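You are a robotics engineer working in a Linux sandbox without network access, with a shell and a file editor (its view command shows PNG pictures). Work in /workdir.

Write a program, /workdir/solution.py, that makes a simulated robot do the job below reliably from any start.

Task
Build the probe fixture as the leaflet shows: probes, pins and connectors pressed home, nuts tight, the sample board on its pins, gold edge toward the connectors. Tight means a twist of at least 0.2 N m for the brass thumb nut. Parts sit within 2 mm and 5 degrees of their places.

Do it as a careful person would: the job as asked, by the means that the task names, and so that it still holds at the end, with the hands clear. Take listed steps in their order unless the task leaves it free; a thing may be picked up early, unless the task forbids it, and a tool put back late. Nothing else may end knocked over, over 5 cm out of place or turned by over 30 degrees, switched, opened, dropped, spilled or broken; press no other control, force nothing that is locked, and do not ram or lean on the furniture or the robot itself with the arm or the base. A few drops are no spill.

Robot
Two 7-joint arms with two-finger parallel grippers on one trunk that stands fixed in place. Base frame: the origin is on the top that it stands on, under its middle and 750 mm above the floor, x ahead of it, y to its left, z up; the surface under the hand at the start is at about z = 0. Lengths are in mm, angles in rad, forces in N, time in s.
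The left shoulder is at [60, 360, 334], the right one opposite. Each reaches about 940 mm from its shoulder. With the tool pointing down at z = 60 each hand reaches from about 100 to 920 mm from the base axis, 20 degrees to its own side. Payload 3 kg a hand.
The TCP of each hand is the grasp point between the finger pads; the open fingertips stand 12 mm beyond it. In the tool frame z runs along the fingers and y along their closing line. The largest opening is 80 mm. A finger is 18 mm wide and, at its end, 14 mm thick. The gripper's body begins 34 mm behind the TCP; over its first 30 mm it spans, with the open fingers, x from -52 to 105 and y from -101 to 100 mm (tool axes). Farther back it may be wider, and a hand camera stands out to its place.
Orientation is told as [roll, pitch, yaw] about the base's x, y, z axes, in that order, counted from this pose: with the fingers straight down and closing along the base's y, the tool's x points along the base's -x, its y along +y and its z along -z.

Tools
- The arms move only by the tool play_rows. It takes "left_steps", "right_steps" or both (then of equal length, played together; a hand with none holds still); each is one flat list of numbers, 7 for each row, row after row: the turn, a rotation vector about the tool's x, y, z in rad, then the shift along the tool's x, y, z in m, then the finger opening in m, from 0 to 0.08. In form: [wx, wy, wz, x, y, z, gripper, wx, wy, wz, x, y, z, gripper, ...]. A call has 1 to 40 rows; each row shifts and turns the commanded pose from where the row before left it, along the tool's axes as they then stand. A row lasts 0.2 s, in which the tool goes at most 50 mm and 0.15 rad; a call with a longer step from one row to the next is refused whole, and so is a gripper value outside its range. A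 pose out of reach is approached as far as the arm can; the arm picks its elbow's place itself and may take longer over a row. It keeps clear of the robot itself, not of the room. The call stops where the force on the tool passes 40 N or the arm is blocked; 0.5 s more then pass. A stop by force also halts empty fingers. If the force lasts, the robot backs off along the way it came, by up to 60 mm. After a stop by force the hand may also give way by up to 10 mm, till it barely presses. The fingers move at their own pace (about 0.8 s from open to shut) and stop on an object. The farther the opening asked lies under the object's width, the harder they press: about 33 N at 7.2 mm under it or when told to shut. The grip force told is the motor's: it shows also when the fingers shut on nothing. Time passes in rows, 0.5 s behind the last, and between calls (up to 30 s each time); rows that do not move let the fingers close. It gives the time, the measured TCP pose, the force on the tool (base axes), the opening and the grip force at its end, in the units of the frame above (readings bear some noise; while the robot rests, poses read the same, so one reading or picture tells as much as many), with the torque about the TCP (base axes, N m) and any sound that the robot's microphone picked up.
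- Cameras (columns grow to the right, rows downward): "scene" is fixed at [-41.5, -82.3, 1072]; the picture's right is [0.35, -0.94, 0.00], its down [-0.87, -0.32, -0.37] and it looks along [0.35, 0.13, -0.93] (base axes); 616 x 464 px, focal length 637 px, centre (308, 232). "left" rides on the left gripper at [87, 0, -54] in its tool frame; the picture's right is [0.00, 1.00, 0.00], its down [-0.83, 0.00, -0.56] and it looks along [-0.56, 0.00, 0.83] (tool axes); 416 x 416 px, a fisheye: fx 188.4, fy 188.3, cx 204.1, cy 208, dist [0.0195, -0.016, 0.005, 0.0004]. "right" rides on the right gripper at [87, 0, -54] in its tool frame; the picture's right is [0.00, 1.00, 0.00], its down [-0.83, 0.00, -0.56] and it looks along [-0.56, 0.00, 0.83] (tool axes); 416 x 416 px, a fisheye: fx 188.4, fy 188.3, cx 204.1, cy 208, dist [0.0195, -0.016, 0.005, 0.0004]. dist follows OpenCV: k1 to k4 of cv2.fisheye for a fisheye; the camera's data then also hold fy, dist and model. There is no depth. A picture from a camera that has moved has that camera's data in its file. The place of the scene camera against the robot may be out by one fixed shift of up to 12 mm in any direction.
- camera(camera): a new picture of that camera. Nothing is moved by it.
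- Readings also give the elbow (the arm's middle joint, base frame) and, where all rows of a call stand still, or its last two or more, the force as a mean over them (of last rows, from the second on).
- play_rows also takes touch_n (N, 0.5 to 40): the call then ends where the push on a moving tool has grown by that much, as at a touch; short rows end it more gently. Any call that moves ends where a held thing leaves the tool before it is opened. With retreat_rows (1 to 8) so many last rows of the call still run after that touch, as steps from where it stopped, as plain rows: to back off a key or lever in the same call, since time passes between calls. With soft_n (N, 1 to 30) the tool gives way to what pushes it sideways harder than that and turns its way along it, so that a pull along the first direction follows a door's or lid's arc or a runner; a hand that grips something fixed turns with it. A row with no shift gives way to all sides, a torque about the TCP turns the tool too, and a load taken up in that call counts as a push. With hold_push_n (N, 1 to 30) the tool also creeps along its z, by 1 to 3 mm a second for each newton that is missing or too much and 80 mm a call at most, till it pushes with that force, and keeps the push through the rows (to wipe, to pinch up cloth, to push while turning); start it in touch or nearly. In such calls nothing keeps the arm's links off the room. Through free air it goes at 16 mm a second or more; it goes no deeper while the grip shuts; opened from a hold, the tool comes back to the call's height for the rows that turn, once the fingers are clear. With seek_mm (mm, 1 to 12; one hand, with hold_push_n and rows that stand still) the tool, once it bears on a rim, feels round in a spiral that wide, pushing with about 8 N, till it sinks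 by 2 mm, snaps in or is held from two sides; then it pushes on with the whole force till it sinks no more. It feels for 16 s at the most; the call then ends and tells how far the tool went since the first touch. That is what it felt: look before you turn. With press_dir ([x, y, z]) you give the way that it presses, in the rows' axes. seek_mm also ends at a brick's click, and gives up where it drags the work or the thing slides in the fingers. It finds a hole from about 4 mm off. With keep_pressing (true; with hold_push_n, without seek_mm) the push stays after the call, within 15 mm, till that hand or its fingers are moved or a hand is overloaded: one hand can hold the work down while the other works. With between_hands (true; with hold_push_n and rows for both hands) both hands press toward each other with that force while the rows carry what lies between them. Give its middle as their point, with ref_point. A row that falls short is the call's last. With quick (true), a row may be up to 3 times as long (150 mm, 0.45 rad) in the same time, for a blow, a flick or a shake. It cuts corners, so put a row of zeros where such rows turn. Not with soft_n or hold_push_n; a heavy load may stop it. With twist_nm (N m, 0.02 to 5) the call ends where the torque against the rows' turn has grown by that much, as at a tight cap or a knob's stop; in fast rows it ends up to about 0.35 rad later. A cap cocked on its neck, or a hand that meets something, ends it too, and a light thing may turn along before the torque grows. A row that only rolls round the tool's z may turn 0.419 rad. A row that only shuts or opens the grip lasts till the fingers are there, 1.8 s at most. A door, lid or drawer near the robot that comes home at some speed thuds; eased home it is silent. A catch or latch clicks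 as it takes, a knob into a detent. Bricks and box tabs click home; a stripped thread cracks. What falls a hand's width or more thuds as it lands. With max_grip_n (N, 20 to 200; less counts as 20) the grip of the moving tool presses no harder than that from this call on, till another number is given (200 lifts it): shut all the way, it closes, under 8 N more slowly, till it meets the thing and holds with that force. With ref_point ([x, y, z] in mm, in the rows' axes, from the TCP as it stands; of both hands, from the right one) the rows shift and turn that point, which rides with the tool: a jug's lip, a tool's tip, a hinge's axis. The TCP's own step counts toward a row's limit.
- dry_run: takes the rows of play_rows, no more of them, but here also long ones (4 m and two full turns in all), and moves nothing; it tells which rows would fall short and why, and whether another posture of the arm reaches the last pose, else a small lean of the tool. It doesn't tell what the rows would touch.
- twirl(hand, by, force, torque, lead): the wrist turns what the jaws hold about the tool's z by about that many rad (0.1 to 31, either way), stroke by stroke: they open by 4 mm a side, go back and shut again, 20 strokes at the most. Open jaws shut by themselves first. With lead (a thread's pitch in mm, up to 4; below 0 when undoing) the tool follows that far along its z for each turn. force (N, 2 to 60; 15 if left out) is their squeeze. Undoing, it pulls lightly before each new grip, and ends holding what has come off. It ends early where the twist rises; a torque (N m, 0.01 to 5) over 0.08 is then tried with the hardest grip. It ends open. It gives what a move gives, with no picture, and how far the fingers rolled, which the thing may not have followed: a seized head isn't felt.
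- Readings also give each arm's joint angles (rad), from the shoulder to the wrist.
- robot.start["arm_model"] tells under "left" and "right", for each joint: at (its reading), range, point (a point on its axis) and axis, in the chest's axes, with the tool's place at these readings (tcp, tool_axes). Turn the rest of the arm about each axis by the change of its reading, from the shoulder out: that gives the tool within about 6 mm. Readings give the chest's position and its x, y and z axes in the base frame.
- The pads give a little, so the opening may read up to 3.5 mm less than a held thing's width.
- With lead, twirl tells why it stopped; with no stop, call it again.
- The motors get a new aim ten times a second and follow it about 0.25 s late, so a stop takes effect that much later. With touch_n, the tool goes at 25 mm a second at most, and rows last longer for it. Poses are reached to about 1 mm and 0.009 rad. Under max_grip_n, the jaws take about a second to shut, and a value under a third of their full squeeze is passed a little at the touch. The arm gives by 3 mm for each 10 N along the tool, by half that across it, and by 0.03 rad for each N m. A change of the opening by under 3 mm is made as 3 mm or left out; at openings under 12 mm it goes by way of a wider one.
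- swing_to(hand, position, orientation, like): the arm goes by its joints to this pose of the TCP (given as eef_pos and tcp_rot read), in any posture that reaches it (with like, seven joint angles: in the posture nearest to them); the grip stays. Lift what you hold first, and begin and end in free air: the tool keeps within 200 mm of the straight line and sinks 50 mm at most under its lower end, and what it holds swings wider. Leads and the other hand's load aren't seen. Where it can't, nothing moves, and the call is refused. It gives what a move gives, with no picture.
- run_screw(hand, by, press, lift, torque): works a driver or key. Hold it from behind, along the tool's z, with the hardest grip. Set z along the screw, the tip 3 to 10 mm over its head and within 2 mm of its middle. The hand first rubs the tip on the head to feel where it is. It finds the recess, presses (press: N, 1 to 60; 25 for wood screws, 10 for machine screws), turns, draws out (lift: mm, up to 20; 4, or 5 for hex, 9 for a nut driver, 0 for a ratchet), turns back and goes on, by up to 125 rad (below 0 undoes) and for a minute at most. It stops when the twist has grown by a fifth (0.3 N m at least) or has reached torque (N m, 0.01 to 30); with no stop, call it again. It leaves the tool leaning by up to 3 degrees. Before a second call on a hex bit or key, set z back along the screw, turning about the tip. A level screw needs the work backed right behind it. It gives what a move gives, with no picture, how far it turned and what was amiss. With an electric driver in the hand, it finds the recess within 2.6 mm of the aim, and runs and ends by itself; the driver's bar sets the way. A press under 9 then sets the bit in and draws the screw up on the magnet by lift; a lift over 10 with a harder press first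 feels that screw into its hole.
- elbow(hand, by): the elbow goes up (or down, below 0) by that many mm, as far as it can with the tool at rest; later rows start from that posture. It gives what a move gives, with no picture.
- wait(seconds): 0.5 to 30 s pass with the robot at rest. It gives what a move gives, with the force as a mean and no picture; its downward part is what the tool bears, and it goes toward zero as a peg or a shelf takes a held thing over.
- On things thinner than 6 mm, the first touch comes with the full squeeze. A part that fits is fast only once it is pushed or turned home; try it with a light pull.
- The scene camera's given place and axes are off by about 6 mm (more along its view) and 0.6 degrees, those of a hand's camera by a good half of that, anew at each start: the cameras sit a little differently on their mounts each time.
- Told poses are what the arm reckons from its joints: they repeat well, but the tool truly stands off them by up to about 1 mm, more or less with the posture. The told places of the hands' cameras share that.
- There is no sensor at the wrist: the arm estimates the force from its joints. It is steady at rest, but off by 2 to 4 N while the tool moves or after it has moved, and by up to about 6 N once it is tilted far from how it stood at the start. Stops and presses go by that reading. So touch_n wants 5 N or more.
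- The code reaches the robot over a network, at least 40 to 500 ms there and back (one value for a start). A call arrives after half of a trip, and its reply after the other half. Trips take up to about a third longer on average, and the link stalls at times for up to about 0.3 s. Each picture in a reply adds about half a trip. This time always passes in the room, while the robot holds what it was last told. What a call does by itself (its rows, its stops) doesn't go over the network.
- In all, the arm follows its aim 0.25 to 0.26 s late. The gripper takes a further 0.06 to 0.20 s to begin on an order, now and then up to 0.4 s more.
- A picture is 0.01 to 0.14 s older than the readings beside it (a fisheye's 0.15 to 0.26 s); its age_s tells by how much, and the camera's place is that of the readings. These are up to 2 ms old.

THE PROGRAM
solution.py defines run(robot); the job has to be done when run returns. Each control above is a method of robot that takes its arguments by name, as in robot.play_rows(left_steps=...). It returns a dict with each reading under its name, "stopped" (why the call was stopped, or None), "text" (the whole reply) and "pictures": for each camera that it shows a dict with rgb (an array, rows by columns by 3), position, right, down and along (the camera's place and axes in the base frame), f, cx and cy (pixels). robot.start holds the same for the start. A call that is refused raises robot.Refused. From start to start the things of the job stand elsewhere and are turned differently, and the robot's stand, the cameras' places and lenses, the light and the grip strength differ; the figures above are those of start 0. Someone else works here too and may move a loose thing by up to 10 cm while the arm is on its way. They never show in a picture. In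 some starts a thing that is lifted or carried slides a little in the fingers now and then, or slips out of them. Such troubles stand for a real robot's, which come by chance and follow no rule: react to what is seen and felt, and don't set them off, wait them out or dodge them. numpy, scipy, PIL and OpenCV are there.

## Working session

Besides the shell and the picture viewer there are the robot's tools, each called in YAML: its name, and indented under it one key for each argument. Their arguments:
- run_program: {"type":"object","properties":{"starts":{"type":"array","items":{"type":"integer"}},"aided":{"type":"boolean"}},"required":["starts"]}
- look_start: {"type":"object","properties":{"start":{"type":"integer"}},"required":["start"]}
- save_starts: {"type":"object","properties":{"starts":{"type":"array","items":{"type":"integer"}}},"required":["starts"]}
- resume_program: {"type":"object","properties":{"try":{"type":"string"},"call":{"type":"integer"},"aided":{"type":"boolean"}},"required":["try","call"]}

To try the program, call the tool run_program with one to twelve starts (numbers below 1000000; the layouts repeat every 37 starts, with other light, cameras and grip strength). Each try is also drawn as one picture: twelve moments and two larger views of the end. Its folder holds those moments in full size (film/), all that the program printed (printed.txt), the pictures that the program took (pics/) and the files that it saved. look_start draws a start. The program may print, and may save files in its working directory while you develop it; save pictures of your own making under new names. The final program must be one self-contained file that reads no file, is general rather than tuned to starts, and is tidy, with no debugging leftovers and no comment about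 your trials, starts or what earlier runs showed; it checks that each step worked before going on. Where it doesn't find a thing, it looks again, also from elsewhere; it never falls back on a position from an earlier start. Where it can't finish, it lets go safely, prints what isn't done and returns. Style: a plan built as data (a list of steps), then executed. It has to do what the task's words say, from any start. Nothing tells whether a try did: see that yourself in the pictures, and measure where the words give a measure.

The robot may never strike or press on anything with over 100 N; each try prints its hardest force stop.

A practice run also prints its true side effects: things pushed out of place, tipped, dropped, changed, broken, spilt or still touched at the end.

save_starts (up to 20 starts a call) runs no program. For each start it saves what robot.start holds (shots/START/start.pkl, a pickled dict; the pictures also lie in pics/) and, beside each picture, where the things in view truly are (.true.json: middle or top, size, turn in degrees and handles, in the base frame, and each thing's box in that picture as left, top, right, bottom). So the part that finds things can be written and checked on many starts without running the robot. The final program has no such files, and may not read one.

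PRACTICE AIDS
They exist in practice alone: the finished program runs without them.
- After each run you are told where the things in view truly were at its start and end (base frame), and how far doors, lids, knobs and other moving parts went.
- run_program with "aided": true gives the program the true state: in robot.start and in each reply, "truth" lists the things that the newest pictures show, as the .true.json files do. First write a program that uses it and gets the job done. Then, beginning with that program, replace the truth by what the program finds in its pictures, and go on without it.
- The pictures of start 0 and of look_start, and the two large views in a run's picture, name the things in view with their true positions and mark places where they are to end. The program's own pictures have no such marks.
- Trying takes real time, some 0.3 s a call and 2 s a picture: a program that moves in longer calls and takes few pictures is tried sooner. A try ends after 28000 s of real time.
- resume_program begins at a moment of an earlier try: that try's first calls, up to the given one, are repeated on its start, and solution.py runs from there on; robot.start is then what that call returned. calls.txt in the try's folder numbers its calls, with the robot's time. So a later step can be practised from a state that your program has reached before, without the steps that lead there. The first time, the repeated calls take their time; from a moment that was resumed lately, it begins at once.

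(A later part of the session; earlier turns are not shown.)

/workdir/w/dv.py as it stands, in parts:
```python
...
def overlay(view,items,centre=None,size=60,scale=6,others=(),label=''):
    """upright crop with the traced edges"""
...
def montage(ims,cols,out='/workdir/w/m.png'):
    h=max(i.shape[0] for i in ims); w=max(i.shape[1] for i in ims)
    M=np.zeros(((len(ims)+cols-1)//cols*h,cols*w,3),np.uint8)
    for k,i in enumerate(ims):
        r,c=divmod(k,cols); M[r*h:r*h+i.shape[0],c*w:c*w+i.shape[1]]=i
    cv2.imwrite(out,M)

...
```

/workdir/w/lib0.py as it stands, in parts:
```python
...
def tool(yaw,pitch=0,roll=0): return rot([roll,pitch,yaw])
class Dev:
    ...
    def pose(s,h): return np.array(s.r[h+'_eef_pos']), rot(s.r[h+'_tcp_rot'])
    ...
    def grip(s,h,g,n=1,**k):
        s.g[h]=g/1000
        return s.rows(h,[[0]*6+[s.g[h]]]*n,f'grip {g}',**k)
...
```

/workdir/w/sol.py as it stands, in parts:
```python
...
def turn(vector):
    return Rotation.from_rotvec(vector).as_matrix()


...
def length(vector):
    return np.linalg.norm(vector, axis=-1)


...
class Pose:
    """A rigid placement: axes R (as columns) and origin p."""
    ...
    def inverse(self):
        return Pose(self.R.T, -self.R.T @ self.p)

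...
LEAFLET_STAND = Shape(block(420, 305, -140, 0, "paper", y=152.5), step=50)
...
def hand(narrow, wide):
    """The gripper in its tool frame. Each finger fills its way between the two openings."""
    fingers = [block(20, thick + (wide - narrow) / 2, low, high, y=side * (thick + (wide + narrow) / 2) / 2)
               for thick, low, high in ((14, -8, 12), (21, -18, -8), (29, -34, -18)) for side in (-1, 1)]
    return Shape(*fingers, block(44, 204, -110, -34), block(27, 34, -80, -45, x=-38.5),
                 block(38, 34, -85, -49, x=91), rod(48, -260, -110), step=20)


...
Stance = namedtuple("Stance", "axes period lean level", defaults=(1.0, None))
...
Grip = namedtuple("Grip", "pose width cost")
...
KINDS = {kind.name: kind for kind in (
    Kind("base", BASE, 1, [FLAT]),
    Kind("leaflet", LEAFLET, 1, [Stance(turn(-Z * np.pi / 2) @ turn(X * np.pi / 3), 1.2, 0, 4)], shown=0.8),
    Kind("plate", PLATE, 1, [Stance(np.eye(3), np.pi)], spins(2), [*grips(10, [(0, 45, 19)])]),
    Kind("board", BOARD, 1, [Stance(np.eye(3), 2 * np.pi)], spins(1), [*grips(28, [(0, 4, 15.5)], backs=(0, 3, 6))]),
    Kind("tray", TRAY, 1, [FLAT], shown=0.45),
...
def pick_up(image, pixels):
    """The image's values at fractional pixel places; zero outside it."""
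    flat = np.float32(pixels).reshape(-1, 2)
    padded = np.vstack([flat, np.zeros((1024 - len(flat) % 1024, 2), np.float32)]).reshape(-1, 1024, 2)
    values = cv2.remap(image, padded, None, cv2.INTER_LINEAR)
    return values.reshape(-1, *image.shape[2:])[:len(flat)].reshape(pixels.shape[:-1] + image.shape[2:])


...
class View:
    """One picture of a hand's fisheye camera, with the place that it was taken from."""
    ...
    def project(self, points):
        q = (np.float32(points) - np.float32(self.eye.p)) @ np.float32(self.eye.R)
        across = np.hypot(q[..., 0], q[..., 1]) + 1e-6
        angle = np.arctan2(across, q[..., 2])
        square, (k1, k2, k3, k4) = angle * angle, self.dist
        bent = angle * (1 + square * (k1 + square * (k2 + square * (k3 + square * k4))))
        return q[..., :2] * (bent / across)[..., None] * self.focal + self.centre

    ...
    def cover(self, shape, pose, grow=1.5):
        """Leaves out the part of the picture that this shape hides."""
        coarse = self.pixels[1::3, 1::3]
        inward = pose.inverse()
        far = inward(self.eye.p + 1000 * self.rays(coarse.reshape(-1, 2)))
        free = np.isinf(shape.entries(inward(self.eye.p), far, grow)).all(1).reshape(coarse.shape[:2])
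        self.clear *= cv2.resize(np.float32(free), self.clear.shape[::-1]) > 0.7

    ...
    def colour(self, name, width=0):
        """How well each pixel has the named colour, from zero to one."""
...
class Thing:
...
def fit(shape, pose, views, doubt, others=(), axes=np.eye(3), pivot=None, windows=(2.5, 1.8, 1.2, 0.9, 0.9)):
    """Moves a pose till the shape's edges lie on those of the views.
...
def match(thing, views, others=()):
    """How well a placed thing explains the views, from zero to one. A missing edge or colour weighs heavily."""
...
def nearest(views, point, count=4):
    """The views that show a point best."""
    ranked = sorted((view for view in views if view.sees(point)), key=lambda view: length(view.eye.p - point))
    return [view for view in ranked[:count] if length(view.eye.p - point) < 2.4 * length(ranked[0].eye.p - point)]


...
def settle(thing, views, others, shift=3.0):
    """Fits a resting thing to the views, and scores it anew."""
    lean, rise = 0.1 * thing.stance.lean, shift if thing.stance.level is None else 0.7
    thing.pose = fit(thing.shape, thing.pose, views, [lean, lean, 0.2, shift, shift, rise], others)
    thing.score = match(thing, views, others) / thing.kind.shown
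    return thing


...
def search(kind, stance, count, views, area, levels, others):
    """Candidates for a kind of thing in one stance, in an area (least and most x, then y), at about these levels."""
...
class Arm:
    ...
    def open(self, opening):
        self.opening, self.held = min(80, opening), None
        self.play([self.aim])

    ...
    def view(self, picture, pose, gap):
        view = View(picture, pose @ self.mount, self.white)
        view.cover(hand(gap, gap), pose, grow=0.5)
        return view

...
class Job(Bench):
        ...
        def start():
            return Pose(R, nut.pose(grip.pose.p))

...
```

```bash
cd /workdir/runs/016_start0; cut -c1-250 log.txt | sed -n '150,330p' | grep -v 'camera' | sed -e 's/STOP stopped in row/STOP/' | head -130
```

```text
  #127 260s l 10r {'touch_n': 6} (141.8,-111.3,22.1) (0.02,0.09,-1.95) F (-0,-2,-0) Mz0.03 o9.9 g33 q7 -0.07 q3 0.39 STOP 10 (left hand): the force on the tool changed
  #128 261s l 1r  (141.9,-111.2,22.1) (0.02,0.09,-1.95) F (-0,-2,-1) Mz0.01 o18.0 g0 q7 -0.07 q3 0.39 
  #129 263s l 4r  (142.3,-111.1,72.0) (0.02,0.09,-1.95) F (-0,-2,-2) Mz-0.05 o18.0 g0 q7 -0.16 q3 0.50 
MISHAP the red probe didn't go home
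DO hunt
  #131 266s l 9r  (137.0,-119.9,110.0) (0.00,0.00,-2.10) F (0,1,-2) Mz0.01 o79.9 g0 q7 -0.43 q3 0.61 
  #134 271s l 19r  (133.6,-105.3,109.6) (0.00,-0.00,2.62) F (-0,-1,-1) Mz-0.02 o79.9 g0 q7 -1.95 q3 0.76 
NOTE red probe 0.52 (133.7,-132.0,5.8) t90.0 y-112.7 TRUE (134,-133,5) t90 y158
WAY 0.8 red probe (283.0,-155.2,31.8) t0.0 y-88.5 | l c0.4 g0.4 w11 t0 z36 play13 | l c0.1 g0.4 w11 t0 z63 play7 
  #137 277s l 17r  (283.2,-155.0,92.1) (-0.00,0.00,-2.33) F (0,-1,-1) Mz0.03 o24.5 g0 q7 -0.89 q3 0.48 
   grasp: red probe 0.55 (282.4,-154.9,31.8) t0.0 y-133.6 TRUE (283,-155,32) t0 y-92
  #139 279s l 2r  (282.8,-154.4,69.5) (0.00,-0.00,-2.33) F (-0,0,1) Mz0.06 o24.5 g0 q7 -0.88 q3 0.42 
  #140 281s l 5r {'touch_n': 6} (282.4,-154.6,36.2) (0.00,-0.00,-2.33) F (0,1,0) Mz0.03 o24.5 g0 q7 -0.85 q3 0.38 
  #141 283s l 1r  (282.5,-154.6,36.2) (0.00,-0.00,-2.33) F (1,1,0) Mz0.06 o9.9 g33 q7 -0.85 q3 0.38 
  #142 284s l 4r  (282.6,-154.5,66.3) (0.00,-0.00,-2.33) F (-1,0,-3) Mz-0.01 o9.9 g33 q7 -0.87 q3 0.42 
  #144 288s l 14r  (343.5,130.2,160.6) (0.00,0.00,-1.43) F (-1,-1,-1) Mz-0.03 o9.9 g33 q7 -0.85 q3 0.37 
HOLD True (343.5,129.7,157.0) t0.3 y-81.9 TRUE (344,130,156) t0 y-40 tcp in part (-0.5,0.1,26.1) lean (0.0,-0.0) best 0.40
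   check_base: base 0.57 (315.8,129.8,40.0) t0.0 y-171.8 TRUE (316,130,40) t0 y-172
  #146 290s l 4r  (343.4,131.1,81.5) (0.00,0.00,-1.43) F (-0,-1,-1) Mz0.06 o9.9 g33 q7 -0.65 q3 0.36 
HOLD True (343.4,130.6,78.2) t0.3 y-81.9 TRUE (343,131,77) t0 y-40 tcp in part (-0.5,0.1,25.8) lean (0.0,-0.0) best 0.38
   check_base: base 0.56 (316.0,129.6,39.8) t0.0 y-171.7 TRUE (316,130,40) t0 y-172
  #148 292s l 2r  (344.0,131.4,75.4) (0.00,0.00,-1.43) F (-0,0,-1) Mz0.03 o9.9 g34 q7 -0.62 q3 0.34 
  #149 294s l 5r {'touch_n': 6} (344.0,131.1,72.5) (0.00,0.00,-1.43) F (-0,0,0) Mz-0.06 o9.9 g33 q7 -0.60 q3 0.33 STOP 3 (left hand): the force on the tool changed 
  #150 297s l 5r {'hold_push_n': 18, 'seek_mm': 3} (344.2,130.8,63.0) (-0.00,-0.00,-1.42) F (-1,-1,1) Mz0.04 o9.9 g33 q7 -0.56 q3 0.30 STOP 5 (left hand): it sank and bears again, or is the left tool went since the first touch: [0.1, -
  #151 299s l 1r  (344.2,130.8,62.9) (-0.00,-0.00,-1.42) F (-0,-1,-0) Mz0.06 o17.7 g0 q7 -0.56 q3 0.30 
  #152 300s l 4r  (344.0,130.8,112.8) (0.00,-0.00,-1.42) F (-0,-0,-1) Mz-0.09 o17.7 g0 q7 -0.79 q3 0.44 
   check_base: base 0.56 (315.7,129.4,39.6) t0.0 y-171.9 TRUE (316,130,40) t0 y-172
   check_seat:  0.42 (343.9,130.4,58.0) t0.0 y-81.9
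   check_seat:  0.30 (343.8,130.4,61.2) t0.0 y-81.9
   check_seat:  0.12 (343.8,130.4,65.4) t0.0 y-81.9
== STEP 2 put the red probe at (28, 3) after call 153 at 300s
WAY 7.6 red probe (127.7,-22.5,6.3) t90.0 y37.5 | l c0.2 g2.2 w11 t0 z13 play13 | r c0.0 g0.8 w11 t0 z66 play7 HANDOVER
  #155 318s l 15r  (140.9,-11.7,67.6) (-0.00,0.00,-2.48) F (1,-0,0) Mz0.00 o23.8 g0 q7 -0.85 q3 0.48 
   grasp: red probe 0.52 (127.9,-22.7,6.1) t90.1 y-140.3 TRUE (128,-23,5) t90 y-52
  #157 320s l 2r  (140.3,-12.3,46.1) (0.00,0.00,-2.46) F (0,-2,0) Mz0.01 o23.8 g0 q7 -0.71 q3 0.35 
  #158 322s l 5r {'touch_n': 6} (141.0,-12.0,13.3) (0.00,0.00,-2.46) F (-1,0,-1) Mz-0.12 o23.8 g0 q7 -0.59 q3 0.17 
  #159 323s l 1r  (141.0,-12.0,13.3) (0.00,0.00,-2.46) F (-1,0,-1) Mz-0.11 o9.5 g33 q7 -0.59 q3 0.17 
  #160 325s l 4r  (140.7,-12.2,43.2) (0.00,0.00,-2.46) F (1,1,1) Mz-0.07 o9.5 g34 q7 -0.69 q3 0.34 
DO hand_over
  #162 330s l 19r  (350.2,-0.0,260.1) (0.01,-0.79,-1.57) F (-0,1,-1) Mz0.36 o9.5 g33 q7 -1.95 q3 0.02 
HOLD True (350.1,-16.6,266.9) t47.7 y90.2 TRUE (351,-18,267) t45 y-10 tcp in part (6.1,-0.1,5.6) lean (-0.1,92.7) best 0.27
  #165 337s r 23r  (348.8,-62.7,308.4) (-0.00,-0.83,1.57) F (2,-1,3) Mz-0.23 o21.8 g0 q7 -1.62 q3 -0.51 
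  #167 339s r 2r  (349.7,-46.5,293.9) (-0.00,-0.83,1.57) F (2,-1,1) Mz-0.24 o21.8 g0 q7 -1.71 q3 -0.56 
  #168 341s r 5r {'touch_n': 6} (350.1,-22.0,271.7) (-0.00,-0.83,1.58) F (4,0,2) Mz-0.08 o21.8 g0 q7 -1.87 q3 -0.66 
  #169 342s r 1r  (350.6,-22.2,271.7) (-0.00,-0.83,1.58) F (5,-1,2) Mz-0.14 o9.5 g32 q7 -1.87 q3 -0.66 
  #170 343s l 1r  (350.0,0.0,260.2) (0.01,-0.79,-1.58) F (-0,1,0) Mz0.30 o16.7 g0 q7 -1.95 q3 0.02 
  #171 345s l 6r  (350.1,49.5,309.4) (0.01,-0.79,-1.58) F (0,2,-0) Mz0.31 o16.7 g0 q7 -1.74 q3 -0.05 
  #172 351s l 22r  (379.5,599.8,340.3) (0.00,0.00,-0.00) F (-0,-1,-1) Mz0.05 o16.7 g0 q7 -0.56 q3 -0.20 
  #174 355s r 14r  (287.8,123.0,160.6) (0.00,-0.00,1.98) F (2,0,-1) Mz-0.11 o9.5 g33 q7 -0.93 q3 -0.29 
HOLD True (287.7,123.0,153.6) t0.1 y113.2 TRUE (287,122,154) t2 y8 tcp in part (0.0,-0.1,29.5) lean (-0.0,-0.0) best 0.37
   check_base: base 0.64 (317.3,129.9,39.6) t0.0 y-172.2 TRUE (316,130,40) t0 y-172
  #176 357s r 4r  (289.3,123.3,84.5) (-0.01,-0.00,1.97) F (2,-0,2) Mz-0.09 o9.5 g32 q7 -0.99 q3 -0.26 
HOLD True (289.3,123.4,77.7) t0.3 y112.7 TRUE (289,123,78) t2 y8 tcp in part (-0.0,-0.0,29.3) lean (-0.0,0.0) best 0.42
   check_base: base 0.57 (316.8,129.8,39.5) t0.0 y-172.1 TRUE (316,130,40) t0 y-172
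  #178 359s r 2r  (289.5,123.4,79.3) (-0.01,-0.00,1.97) F (2,1,0) Mz-0.08 o9.5 g33 q7 -0.99 q3 -0.26 
  #179 360s r 5r {'touch_n': 6} (289.2,123.8,75.0) (-0.00,-0.00,1.97) F (0,-0,2) Mz-0.17 o9.5 g33 q7 -1.00 q3 -0.25 STOP 3 (right hand): the force on the tool changed
  #180 364s r 5r {'hold_push_n': 18, 'seek_mm': 3} (289.2,123.7,65.3) (-0.00,0.00,1.98) F (2,-0,3) Mz-0.14 o9.5 g34 q7 -1.01 q3 -0.23 STOP 5 (right hand): it sank and bears again, or i the right tool went since the first touch: [0.0, 0
  #181 366s r 1r  (289.1,123.7,65.2) (-0.00,0.00,1.98) F (2,-0,2) Mz-0.14 o17.3 g0 q7 -1.01 q3 -0.23 
  #182 367s r 4r  (288.7,124.0,114.8) (-0.00,0.00,1.98) F (3,0,2) Mz-0.25 o17.3 g0 q7 -0.96 q3 -0.27 
   check_base: base 0.64 (317.0,129.6,39.4) t0.0 y-172.1 TRUE (316,130,40) t0 y-172
   check_seat:  0.52 (289.6,122.8,58.0) t0.1 y112.9
   check_seat:  0.26 (289.5,122.9,62.8) t0.0 y112.9
   check_seat:  0.23 (289.5,122.8,66.2) t0.0 y112.9
== STEP 3 put the red probe at (28, 37) after call 183 at 367s
WAY 7.8 red probe (133.7,-132.0,5.8) t90.0 y-112.7 | l c0.4 g2.2 w11 t0 z13 play13 | r c0.0 g0.8 w11 t0 z65 play7 HANDOVER
  #184 383s cpu9 r 25r  (379.6,-600.4,340.6) (-0.01,0.00,0.00) F (2,1,-0) Mz-0.18 o17.3 g0 q7 -0.20 q3 -0.82 
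  #186 390s l 31r  (138.4,-116.9,69.5) (0.00,-0.00,-1.97) F (-1,1,-0) Mz0.09 o23.5 g0 q7 -0.20 q3 0.53 
   grasp: red probe 0.58 (133.5,-132.7,5.7) t90.1 y-110.7 TRUE (134,-133,5) t90 y158
  #188 392s l 2r  (138.8,-117.5,47.1) (0.00,-0.00,-1.95) F (-0,0,0) Mz0.01 o23.5 g0 q7 -0.14 q3 0.47 
  #189 394s l 5r {'touch_n': 6} (139.3,-117.5,13.8) (0.00,-0.00,-1.95) F (-0,-0,-2) Mz0.08 o23.5 g0 q7 -0.07 q3 0.38 
  #190 396s l 1r  (139.3,-117.4,13.8) (0.00,-0.00,-1.95) F (-0,-0,-2) Mz0.08 o9.5 g33 q7 -0.07 q3 0.38 
  #191 398s l 4r  (139.0,-117.4,44.0) (-0.01,0.00,-1.95) F (0,-1,-2) Mz-0.10 o9.5 g33 q7 -0.14 q3 0.46 
DO hand_over
  #193 402s l 16r  (350.0,-0.4,259.7) (-0.01,-0.79,-1.57) F (-1,1,1) Mz0.34 o9.5 g33 q7 -1.96 q3 0.20 
HOLD True (350.0,-17.4,265.7) t47.6 y89.7 TRUE (350,-17,265) t46 y-111 tcp in part (7.0,-0.1,5.9) lean (-0.1,92.6) best 0.32
  #196 408s r 23r  (350.7,-63.2,308.4) (0.01,-0.83,1.57) F (2,-1,3) Mz-0.26 o21.4 g0 q7 -0.95 q3 -1.03 
  #198 410s r 2r  (351.8,-47.6,293.0) (0.01,-0.83,1.56) F (3,-1,1) Mz-0.14 o21.4 g0 q7 -0.97 q3 -1.10 
  #199 412s r 5r {'touch_n': 6} (351.0,-23.3,270.9) (0.01,-0.83,1.56) F (2,-2,2) Mz-0.07 o21.4 g0 q7 -0.99 q3 -1.21 
  #200 414s r 1r  (350.9,-23.4,270.8) (0.01,-0.83,1.56) F (1,-2,3) Mz-0.08 o9.5 g33 q7 -0.99 q3 -1.21 
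  #201 416s l 1r  (350.1,-0.5,259.6) (-0.01,-0.79,-1.57) F (-0,1,1) Mz0.22 o16.7 g0 q7 -1.96 q3 0.20 
  #202 418s l 6r  (350.0,49.0,308.9) (-0.01,-0.78,-1.57) F (2,3,-1) Mz0.16 o16.7 g0 q7 -1.77 q3 0.14 
  #203 423s l 22r  (380.1,600.2,339.8) (-0.00,0.00,-0.01) F (-1,0,1) Mz0.00 o16.7 g0 q7 -0.62 q3 -0.08 
  #205 426s r 12r  (294.0,89.3,159.9) (0.00,-0.01,1.71) F (-0,0,1) Mz-0.06 o9.5 g34 q7 -0.98 q3 -1.09 
HOLD True (293.9,89.7,150.9) t0.3 y98.2 TRUE (293,89,152) t2 y-96 tcp in part (-0.4,-0.0,31.5) lean (0.0,-0.0) best 0.34
   check_base: base 0.62 (317.2,129.9,39.5) t0.0 y-172.0 TRUE (316,130,40) t0 y-172
  #207 428s r 4r  (294.7,89.0,86.6) (0.00,0.00,1.71) F (2,0,2) Mz-0.08 o9.5 g33 q7 -1.14 q3 -0.84 
HOLD True (294.6,89.5,77.8) t0.6 y98.1 TRUE (294,89,78) t2 y-96 tcp in part (-0.5,0.1,31.3) lean (-0.3,0.2) best 0.45
   check_base: base 0.58 (316.9,129.8,39.9) t0.0 y-172.1 TRUE (316,130,40) t0 y-172
  #209 430s r 2r  (294.4,89.3,80.8) (-0.01,0.01,1.70) F (2,-0,2) Mz-0.03 o9.5 g33 q7 -1.13 q3 -0.83 
  #210 432s r 5r {'touch_n': 6} (294.7,89.2,76.9) (-0.01,0.01,1.70) F (2,2,1) Mz-0.01 o9.5 g33 q7 -1.13 q3 -0.81 STOP 3 (right hand): the force on the tool changed
  #211 436s r 5r {'hold_push_n': 18, 'seek_mm': 3} (294.1,89.8,66.8) (-0.01,0.00,1.70) F (1,1,4) Mz0.01 o9.5 g33 q7 -1.15 q3 -0.77 STOP 5 (right hand): it sank and bears again, or i the right tool went since the first touch: [-0.2, 0.6
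  #212 438s r 1r  (294.1,89.8,66.8) (-0.01,0.00,1.70) F (2,0,2) Mz0.02 o18.4 g0 q7 -1.15 q3 -0.77 
  #213 439s r 4r  (294.4,89.3,116.7) (-0.01,0.00,1.70) F (3,-0,0) Mz-0.18 o18.4 g0 q7 -1.05 q3 -0.93 
   check_base: base 0.60 (317.5,129.7,39.8) t0.0 y-172.1 TRUE (316,130,40) t0 y-172
   check_seat:  0.41 (294.8,89.3,58.7) t0.0 y97.9
   check_seat:  0.32 (294.7,89.2,61.2) t0.1 y97.9
   check_seat:  0.15 (294.8,89.3,66.6) t0.0 y97.9
== STEP 4 put the blue probe at (0, 3) after call 214 at 439s
WAY 0.9 blue probe (241.1,-53.9,31.7) t0.0 y-92.1 | r c0.1 g0.4 w11 t0 z36 play13 | r c0.4 g0.4 w11 t0 z63 play7 
  #216 444s r 10r  (240.7,-53.6,91.2) (0.00,0.00,1.80) F (1,1,2) Mz-0.13 o24.5 g0 q7 -0.43 q3 -1.84 
   grasp: blue probe 0.53 (240.9,-53.3,31.6) t0.1 y102.8 TRUE (240,-53,32) t0 y-92
  #218 446s r 2r  (240.9,-53.4,69.2) (0.00,0.00,1.80) F (2,-0,2) Mz0.00 o24.5 g0 q7 -0.04 q3 -2.04 
  #219 448s r 5r {'touch_n': 6} (241.2,-52.7,36.0) (-0.00,-0.00,1.79) F (2,0,1) Mz0.04 o24.5 g0 q7 0.21 q3 -2.12 
  #220 450s r 1r  (240.9,-52.7,36.0) (-0.00,-0.00,1.79) F (0,0,1) Mz0.00 o9.9 g33 q7 0.21 q3 -2.12 
  #221 451s r 4r  (241.0,-53.1,65.9) (-0.00,-0.00,1.79) F (2,1,1) Mz-0.27 o9.9 g33 q7 0.12 q3 -1.92 
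  #222 451s dry right hand would fall short: row 7, 8, 9 (row 7: joint 1 at its end (1 is at the shoulder); short by 24.0 mm and 0.175 rad; another posture of the arm reaches the last pose)
MISHAP the right arm doesn't reach the place in that posture
  #223 451s dry right hand would fall short: row 6, 7, 8, 9 (row 6: joint 1 at its end (1 is at the shoulder); short by 4.0 mm and 0.017 rad; another posture of the arm reaches the last pose)
MISHAP the right arm doesn't reach the place in that posture
  #224 451s dry right hand would fall short: row 9, 10, 11 (row 9: joint 1 at its end (1 is at the shoulder); short by 24.0 mm and 0.244 rad; another posture of the arm reaches the last pose)
MISHAP the right arm doesn't reach the place in that posture
  #225 451s dry right hand would fall short: row 5, 6, 7 (row 5: joint 1 at its end (1 is at the shoulder); short by 24.0 mm and 0.087 rad; another posture of the arm reaches the last pose)
MISHAP the right arm doesn't reach the place in that posture
  #226 451s dry right hand would fall short: row 8, 9, 10, 11 (row 8: joint 1 at its end (1 is at the shoulder); short by 10.0 mm and 0.087 rad; another posture of the arm reaches the last pose)
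MISHAP the right arm doesn't reach the place in that posture
  #227 451s dry right hand would fall short: row 5, 6, 7 (row 5: joint 1 at its end (1 is at the shoulder); short by 24.0 mm and 0.105 rad; another posture of the arm reaches the last pose)
MISHAP the right arm doesn't reach the place in that posture
  #228 451s dry right hand would fall short: row 6, 7, 8 (row 6: joint 1 at its end (1 is at the shoulder); short by 23.0 mm and 0.14 rad; another posture of the arm reaches the last pose)
MISHAP the right arm doesn't reach the place in that posture
  #229 451s dry right hand would fall short: row 10, 11, 12 (row 10: joint 1 at its end (1 is at the shoulder); short by 23.0 mm and 0.279 rad; another posture of the arm reaches the last pose)
MISHAP the right arm doesn't reach the place in that posture
DO set_down
  #231 458s r 13r  (142.2,-11.7,51.9) (0.00,0.00,2.32) F (1,2,2) Mz-0.21 o9.9 g33 q7 -0.01 q3 -1.86 
  #232 461s r 10r {'touch_n': 6} (141.2,-11.9,26.7) (0.00,0.00,2.32) F (2,0,3) Mz-0.07 o9.9 g33 q7 0.02 q3 -1.92 STOP 10 (right hand): the force on the tool change
  #233 462s r 1r  (141.2,-11.9,26.6) (0.00,0.00,2.32) F (2,0,2) Mz-0.07 o17.7 g0 q7 0.02 q3 -1.92 
  #234 464s r 4r  (141.5,-12.0,76.6) (0.00,0.00,2.32) F (2,1,0) Mz-0.29 o17.7 g0 q7 -0.03 q3 -1.75 
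  #235 470s r 29r  (381.2,-599.7,339.9) (0.00,-0.00,0.00) F (3,1,2) Mz-0.14 o17.7 g0 q7 0.21 q3 -1.05 
END at 470s, 235 calls, 49 shots, cpu 61
```

```bash
cd /workdir/w; cat >> dv.py <<'EOF'
def load(run,k):
    """a shot of a hooked run: view, state, truth"""
    import types
    s=pickle.load(open(glob.glob(f'/workdir/runs/{run}')[0]+f'/shots/{k}.pkl','rb')); U=lambda p:None if p is None else Pose(*p)
    d=s['state']['arms'][s['side']=='left']; tool=U(s['pose'])
    v=View(s['pic'],tool@U(d['mount']),d['white'] if d['white'] is not None else (190,)*3); v.cover(hand(s['gap'],s['gap']),tool,grow=0.5); v.T=tool
    things=[Thing(LEAFLET_STAND if n=='leaflet' else KINDS[n].shape,U(p),KINDS[n],st and Stance(*st),sc,U(se)) for n,p,st,sc,se in s['state']['things']]
    return types.SimpleNamespace(view=v,tool=tool,things=things,held=None if d['held'] is None else things[d['held']],grip=d['grip'] and Grip(U(d['grip'][0]),*d['grip'][1:]),truth=s['truth'],gap=s['gap'],n=s['n'],side=s['side'],mount=U(d['mount']),pic=s['pic'])
EOF
cat > t26.py <<'EOF'
from dv import *
ims=[]
for k in (19,20,21,22):
    s=load('016_start0',k); c=s.tool((0,0,14))
    ims.append(overlay(s.view,[],c,size=36,scale=5,label=str(k)))
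for k in (19,20,21,22):
    s=load('016_start0',k); c=s.tool((0,0,14))
    ims.append(overlay(s.view,[(s.held.shape,s.held.pose)],c,size=36,scale=5,label=str(k)))
montage(ims,4)
st=pickle.load(open('/workdir/shots/0/start.pkl','rb'))
for h in('left','right'): print({k:np.round(v,3).tolist() for k,v in st['arm_model'][h].items()})
EOF
python3 t26.py
```

```text
Traceback (most recent call last):
  File "/workdir/w/t26.py", line 11, in <module>
    for h in('left','right'): print({k:np.round(v,3).tolist() for k,v in st['arm_model'][h].items()})
                                       ~~~~~~~~^^^^^
numpy._core._exceptions._UFuncOutputCastingError: Cannot cast ufunc 'multiply' output from dtype('float64') to dtype('bool') with casting rule 'same_kind'
```

View /workdir/w/m.png

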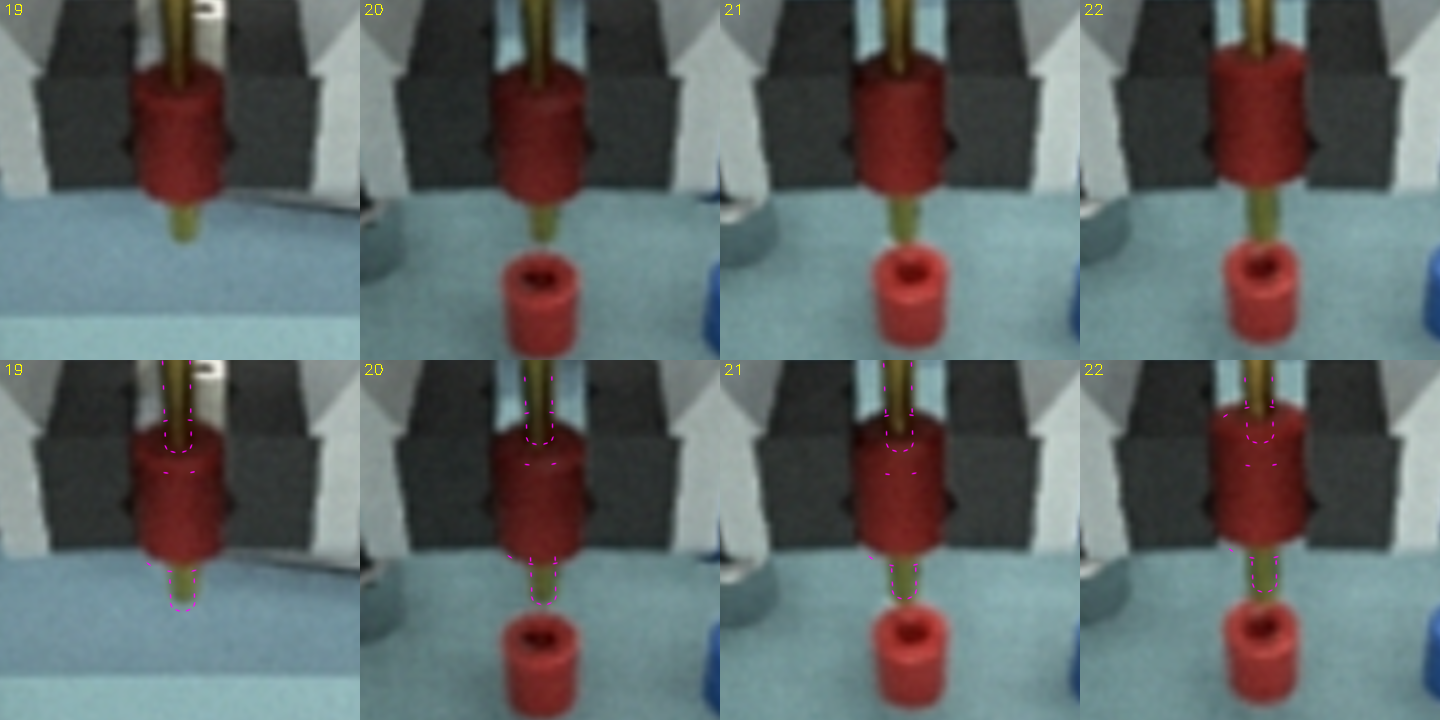

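```bash
cd /workdir/w; cat > t27.py <<'EOF'
from dv import *
np.set_printoptions(precision=1,suppress=True,linewidth=200)
ims=[]
for k in range(49):
    s=load('016_start0',k)
    if not s.held: continue
    v=View(s.pic,s.view.eye,s.view.white); H=[Thing(hand(12,12),s.tool)]; sh=s.held.shape
    tr=min([t for t in s.truth if t['name']==s.held.kind.name],key=lambda t:length(t['centre']-s.held.middle))
    out=''
    p0=s.held.pose
    for doubt in ([0,0,0,.01,.4,3],[0.01,.15,0,.01,.4,3],[0.01,.15,0,1.5,.4,3]):
        p=p0
        if abs(s.grip.pose.R[2,2])>.7:
            p=s.tool@Pose(turn(Y*np.pi),(0,0,s.grip.pose.p[2]))
        for _ in range(2): p=fit(sh,p,[v],doubt,H,axes=s.tool.R,pivot=p((0,0,20)))
        q=s.tool.inverse()@p
        out+=f" | {match(Thing(sh,p),[v],H):.2f} foot {q.p} lean {np.degrees(np.arctan2(q.R[0,2],-q.R[2,2])):5.1f} t{np.degrees(np.arccos(p.R[2,2])):4.1f}"
    print(k,s.side[0],'true t',tr['tilt'],s.tool.inverse()(tr['centre']),out)
    ims.append(overlay(v,[(sh,p)],s.tool((0,0,2)),size=50,scale=4,others=H,label=str(k)))
montage([i[:,100:300] for i in ims],9)
st=pickle.load(open('/workdir/shots/0/start.pkl','rb'))
np.set_printoptions(precision=3)
for h in('left','right'): print(st['arm_model'][h])
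EOF
python3 t27.py
```

```text
19 l true t 0 [-0.   0.7  1.9]  | 0.34 foot [-0.   0.1 23.8] lean   0.0 t 0.3 | 0.41 foot [-1.6  0.1 24.3] lean   4.6 t 4.5 | 0.43 foot [-2.   0.  24.7] lean   4.4 t 4.3
20 l true t 0 [-0.4  0.5  2.3]  | 0.38 foot [-0.   0.1 23.2] lean   0.0 t 0.3 | 0.37 foot [-0.4  0.1 23.4] lean   1.2 t 1.3 | 0.38 foot [-0.8  0.1 23.8] lean   1.1 t 1.1
21 l true t 10 [-0.6  0.3  0.3]  | 0.40 foot [-0.  0. 23.] lean   0.0 t 4.9 | 0.45 foot [-1.5  0.2 22.9] lean   4.3 t 0.7 | 0.46 foot [-2.3  0.3 23.6] lean   3.8 t 1.2
22 l true t 17 [-0.3  0.7 -0.7]  | 0.36 foot [-0.  0. 21.] lean   0.0 t 5.1 | 0.37 foot [ 1.9  0.1 21.1] lean  -5.4 t10.5 | 0.39 foot [ 1.   0.1 21.7] lean  -5.7 t10.8
26 l true t 0 [ 0.5 -0.1  4.5]  | 0.42 foot [ 0.   0.1 26.3] lean   0.0 t 0.2 | 0.43 foot [-0.9  0.1 26.8] lean   2.5 t 2.4 | 0.44 foot [-1.3  0.1 27.3] lean   2.4 t 2.2
27 l true t 4 [ 0.7 -0.1  4.8]  | 0.41 foot [-0.   0.  27.5] lean   0.0 t 3.7 | 0.42 foot [-1.3  0.1 27.1] lean   3.6 t 0.1 | 0.43 foot [-1.8  0.1 27.7] lean   3.2 t 0.5
28 l true t 5 [0.6 0.9 2.3]  | 0.37 foot [-0.   0.1 25.1] lean   0.0 t 4.3 | 0.45 foot [-0.8  0.1 25.5] lean   2.4 t 1.9 | 0.46 foot [-1.8  0.2 26.3] lean   2.1 t 2.2
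29 l true t 7 [ 0.3 -0.2  0.6]  | 0.25 foot [-0.   0.1 26. ] lean   0.0 t 4.0 | 0.29 foot [ 0.1  0.2 25.9] lean  -0.4 t 4.4 | 0.29 foot [ 0.6  0.2 25.3] lean  -2.3 t 6.3
33 l true t 0 [-0.3  0.4  4.6]  | 0.43 foot [-0.   0.1 25.3] lean   0.0 t 0.3 | 0.44 foot [-1.5  0.1 26.1] lean   4.2 t 4.1 | 0.45 foot [-1.8  0.1 26.5] lean   3.8 t 3.7
34 l true t 0 [-0.1 -0.4  4.5]  | 0.38 foot [-0.   0.  25.4] lean   0.0 t 0.3 | 0.43 foot [-1.1  0.1 26. ] lean   3.1 t 3.0 | 0.44 foot [-1.6  0.1 26.5] lean   3.1 t 2.9
37 l true t 45 [-17.6   0.8   7.8]  | 0.20 foot [ 6.  -0.2  6. ] lean -90.0 t45.0 | 0.25 foot [ 6.  -0.1  5.7] lean -93.1 t48.1 | 0.25 foot [ 5.7 -0.1  5.9] lean -92.9 t48.0
39 r true t 2 [0.6 1.1 6.6]  | 0.35 foot [ 0.   0.  29.5] lean   0.0 t 0.1 | 0.37 foot [ 1.5 -0.1 28.7] lean  -4.3 t 4.2 | 0.37 foot [ 1.6 -0.1 28.6] lean  -4.2 t 4.1
40 r true t 2 [0.2 0.4 6.5]  | 0.35 foot [ 0.   0.  29.3] lean   0.0 t 0.3 | 0.38 foot [ 1.5 -0.1 28.7] lean  -4.2 t 4.2 | 0.40 foot [ 1.2 -0.1 29.1] lean  -4.5 t 4.5
43 l true t 46 [-15.5  -0.    8. ]  | 0.28 foot [ 6.  -0.1  7.1] lean -90.0 t45.0 | 0.29 foot [ 6.  -0.1  6.9] lean -92.2 t47.2 | 0.29 foot [ 5.6 -0.   7.1] lean -92.1 t47.1
45 r true t 2 [0.2 1.  7.9]  | 0.31 foot [ 0.   0.1 30. ] lean   0.0 t 0.3 | 0.34 foot [ 1.5  0.1 30.2] lean  -4.2 t 3.9 | 0.34 foot [ 1.5  0.1 30.2] lean  -4.2 t 3.9
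46 r true t 2 [-0.1  0.7  8.6]  | 0.37 foot [-0.  -0.  30.8] lean   0.0 t 0.2 | 0.43 foot [ 1.1  0.  30.2] lean  -3.2 t 3.3 | 0.43 foot [ 0.8  0.  30.5] lean  -3.3 t 3.4
{'at': [0.27471, 0.07749, 0.07714, 2.12581, -0.00768, 0.93864, 0.35552], 'range': [[-2.86234, 2.86234], [-1.72788, 1.72788], [-2.86234, 2.86234], [0.10472, 3.03687], [-2.86234, 2.86234], [-0.57596, 3.12414], [-3.64774, 2.07694]], 'point': [[60.0, 360.0, 0.0], [60.0, 360.0, 0.0], [83.6, 353.4, 315.1], [160.8, 325.0, 308.7], [497.0, 200.6, 148.3], [497.0, 200.6, 148.3], [579.5, 170.0, 41.3]], 'axis': [[0.0, 0.0, -1.0], [0.2713, 0.9625, 0.0], [-0.0745, 0.021, -0.997], [0.3444, 0.9388, -0.006], [-0.7561, 0.2811, 0.5911], [0.3487, 0.9373, 0.0002], [0.0002, -0.0003, 1.0]], 'slides': [False, False, False, False, False, False, False], 'tcp': [579.5, 170.0, -58.7], 'tool_axes': [[-1.0, 0.0006, 0.0002], [0.0006, 1.0, 0.0003], [-0.0002, 0.0003, -1.0]]}
{'at': [-0.1398, -0.12933, 0.00716, 2.44416, 0.0007, 0.82694, -0.13195], 'range': [[-2.86234, 2.86234], [-1.72788, 1.72788], [-2.86234, 2.86234], [0.10472, 3.03687], [-2.86234, 2.86234], [-0.57596, 3.12414], [-3.64774, 2.07694]], 'point': [[60.0, -360.0, 0.0], [60.0, -360.0, 0.0], [19.6, -354.3, 313.4], [100.7, -365.1, 324.0], [436.1, -410.1, 124.7], [436.1, -410.1, 124.7], [523.3, -421.9, 17.7]], 'axis': [[0.0, 0.0, 1.0], [0.1394, 0.9902, 0.0], [-0.1277, 0.018, 0.9916], [0.1324, 0.9912, -0.0009], [0.7292, -0.098, -0.6772], [0.1329, 0.9911, -0.0003], [-0.0002, -0.0003, -1.0]], 'slides': [False, False, False, False, False, False, False], 'tcp': [523.3, -421.9, -82.3], 'tool_axes': [[-1.0, 0.0014, 0.0002], [0.0014, 1.0, -0.0003], [-0.0002, -0.0003, -1.0]]}
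```

View /workdir/w/m.png

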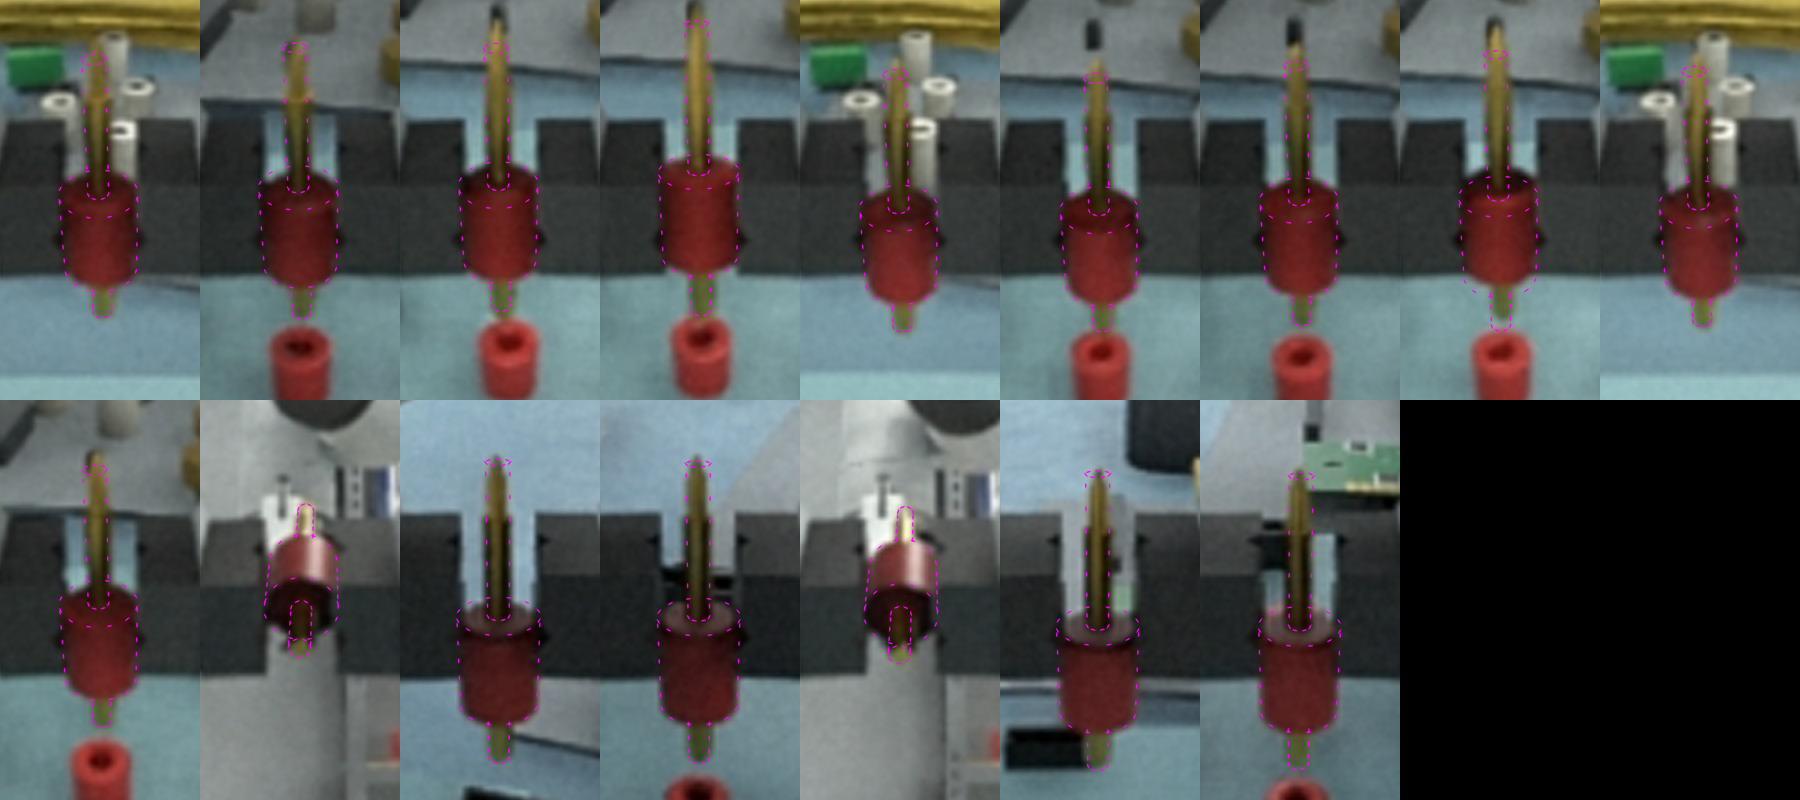

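```bash
cd /workdir/w; cat > t28.py <<'EOF'
from dv import *
S=[load('016_start0',k) for k in range(18)]
M={s.side:(s.mount,s.view.white) for s in S[::-1] if s.view.white[0]!=190}
print(M)
V=[]
last=load('016_start0',48); import pickle
st=pickle.load(open('/workdir/runs/016_start0/states/1.pkl','rb'))
for s in S:
    d=st['arms'][s.side=='left']; v=View(s.pic,s.tool@Pose(*d['mount']),d['white']); v.cover(hand(80,80),s.tool,.5); V.append(v)
known=[Thing(LEAFLET_STAND if n=='leaflet' else KINDS[n].shape,Pose(*p),KINDS[n]) for n,p,*_ in st['things'] if n!='spacer']
K=KINDS['spacer']; ims=[]
for c in ((412,-135),(377,-108),(375,-158),(398,-227)):
    t=Thing(K.shape,Pose(p=(*c,7)),K,K.stances[0]); vs=nearest(V[:16],t.middle); settle(t,vs,known)
    print(c,t.score,t.pose.p,[round(match(t,[v],known),2) for v in vs])
    for v in vs: 
        ims.append(overlay(v,[(t.shape,t.pose)],t.middle,size=30,scale=3))
        print('   ',pick_up(v.rgb,v.project(t.pose([(0,0,10),(0,0,20),(6,0,29)]))).round().tolist(),v.white.round(),pick_up(v.colour('white'),v.project(t.pose([(0,0,10),(0,0,20),(6,0,29)]))).round(2))
montage(ims,8)
for t in search(K,K.stances[0],4,V[:16],(70,540,-400,130),[5],known): print(round(t.score,2),t.pose.p.round())
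EOF
python3 t28.py
```

```text
{'left': (<sol.Pose object at 0x7f5160313a70>, array([177.78441, 185.6102 , 182.90916], dtype=float32))}
(412, -135) 0.2800138425666439 [ 411.08921506 -134.98892394    7.69361244] [np.float64(0.27), np.float64(0.36), np.float64(0.22), np.float64(0.25)]
    [[87.0, 93.0, 84.0], [166.0, 169.0, 156.0], [172.0, 175.0, 160.0]] [178. 186. 183.] [0.11 0.97 0.98]
    [[115.0, 118.0, 103.0], [181.0, 182.0, 166.0], [183.0, 186.0, 170.0]] [178. 186. 183.] [0.55 0.99 0.99]
    [[88.0, 93.0, 85.0], [183.0, 186.0, 172.0], [185.0, 190.0, 174.0]] [178. 186. 183.] [0.11 0.99 0.99]
    [[92.0, 96.0, 88.0], [226.0, 229.0, 211.0], [212.0, 214.0, 197.0]] [178. 186. 183.] [0.14 0.99 0.99]
(377, -108) 0.2386218827115835 [ 375.75311374 -107.90645451    7.54981542] [np.float64(0.41), np.float64(0.14), np.float64(0.22), np.float64(0.14)]
    [[118.0, 121.0, 108.0], [155.0, 159.0, 145.0], [170.0, 171.0, 157.0]] [178. 186. 183.] [0.61 0.92 0.98]
    [[79.0, 82.0, 69.0], [162.0, 165.0, 151.0], [180.0, 182.0, 167.0]] [178. 186. 183.] [0.04 0.94 0.99]
    [[78.0, 82.0, 74.0], [176.0, 179.0, 163.0], [201.0, 202.0, 184.0]] [178. 186. 183.] [0.04 0.97 0.98]
    [[75.0, 76.0, 68.0], [121.0, 124.0, 111.0], [191.0, 191.0, 173.0]] [178. 186. 183.] [0.03 0.65 0.99]
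(375, -158) 0.2718231214286669 [ 374.36951654 -157.77047563    7.74105906] [np.float64(0.28), np.float64(0.21), np.float64(0.28), np.float64(0.3)]
    [[97.0, 100.0, 90.0], [156.0, 159.0, 145.0], [176.0, 179.0, 161.0]] [178. 186. 183.] [0.25 0.89 0.98]
    [[81.0, 85.0, 77.0], [185.0, 188.0, 171.0], [212.0, 214.0, 197.0]] [178. 186. 183.] [0.05 0.98 0.99]
    [[107.0, 111.0, 98.0], [176.0, 177.0, 162.0], [206.0, 206.0, 189.0]] [178. 186. 183.] [0.4  0.98 0.99]
    [[90.0, 93.0, 82.0], [140.0, 144.0, 129.0], [205.0, 204.0, 188.0]] [178. 186. 183.] [0.12 0.77 0.97]
(398, -227) 0.4543340122494495 [ 397.35864786 -227.74458004    8.12255435] [np.float64(0.57), np.float64(0.28), np.float64(0.67), np.float64(0.31)]
    [[4.0, 3.0, 2.0], [3.0, 2.0, 2.0], [190.0, 192.0, 176.0]] [178. 186. 183.] [0.   0.   0.99]
    [[83.0, 89.0, 81.0], [204.0, 206.0, 189.0], [196.0, 197.0, 181.0]] [178. 186. 183.] [0.08 0.99 0.99]
    [[190.0, 196.0, 185.0], [138.0, 138.0, 128.0], [185.0, 189.0, 178.0]] [152. 158. 158.] [0.99 0.9  0.99]
    [[105.0, 110.0, 98.0], [125.0, 130.0, 113.0], [187.0, 189.0, 172.0]] [178. 186. 183.] [0.37 0.64 0.99]
0.45 [ 398. -228.    8.]
0.28 [ 411. -135.    8.]
0.24 [ 375. -108.    8.]
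0.27 [ 374. -157.    8.]
0.27 [ 374. -158.    8.]
0.24 [ 375. -108.    8.]
0.11 [479. -58.   1.]
0.15 [500.  95.   3.]
0.05 [ 121. -341.    4.]
0.15 [503. 129.  16.]
0.06 [501. 109.  15.]
0.03 [ 107. -316.    4.]
0.03 [  88. -369.   -5.]
0.05 [ 122. -343.    5.]
0.03 [  98. -309.    4.]
0.04 [ 116. -329.    4.]
0.04 [ 127. -351.    8.]
0.14 [485. -51.   5.]
0.04 [  83. -298.    4.]
0.45 [ 398. -228.    8.]
```

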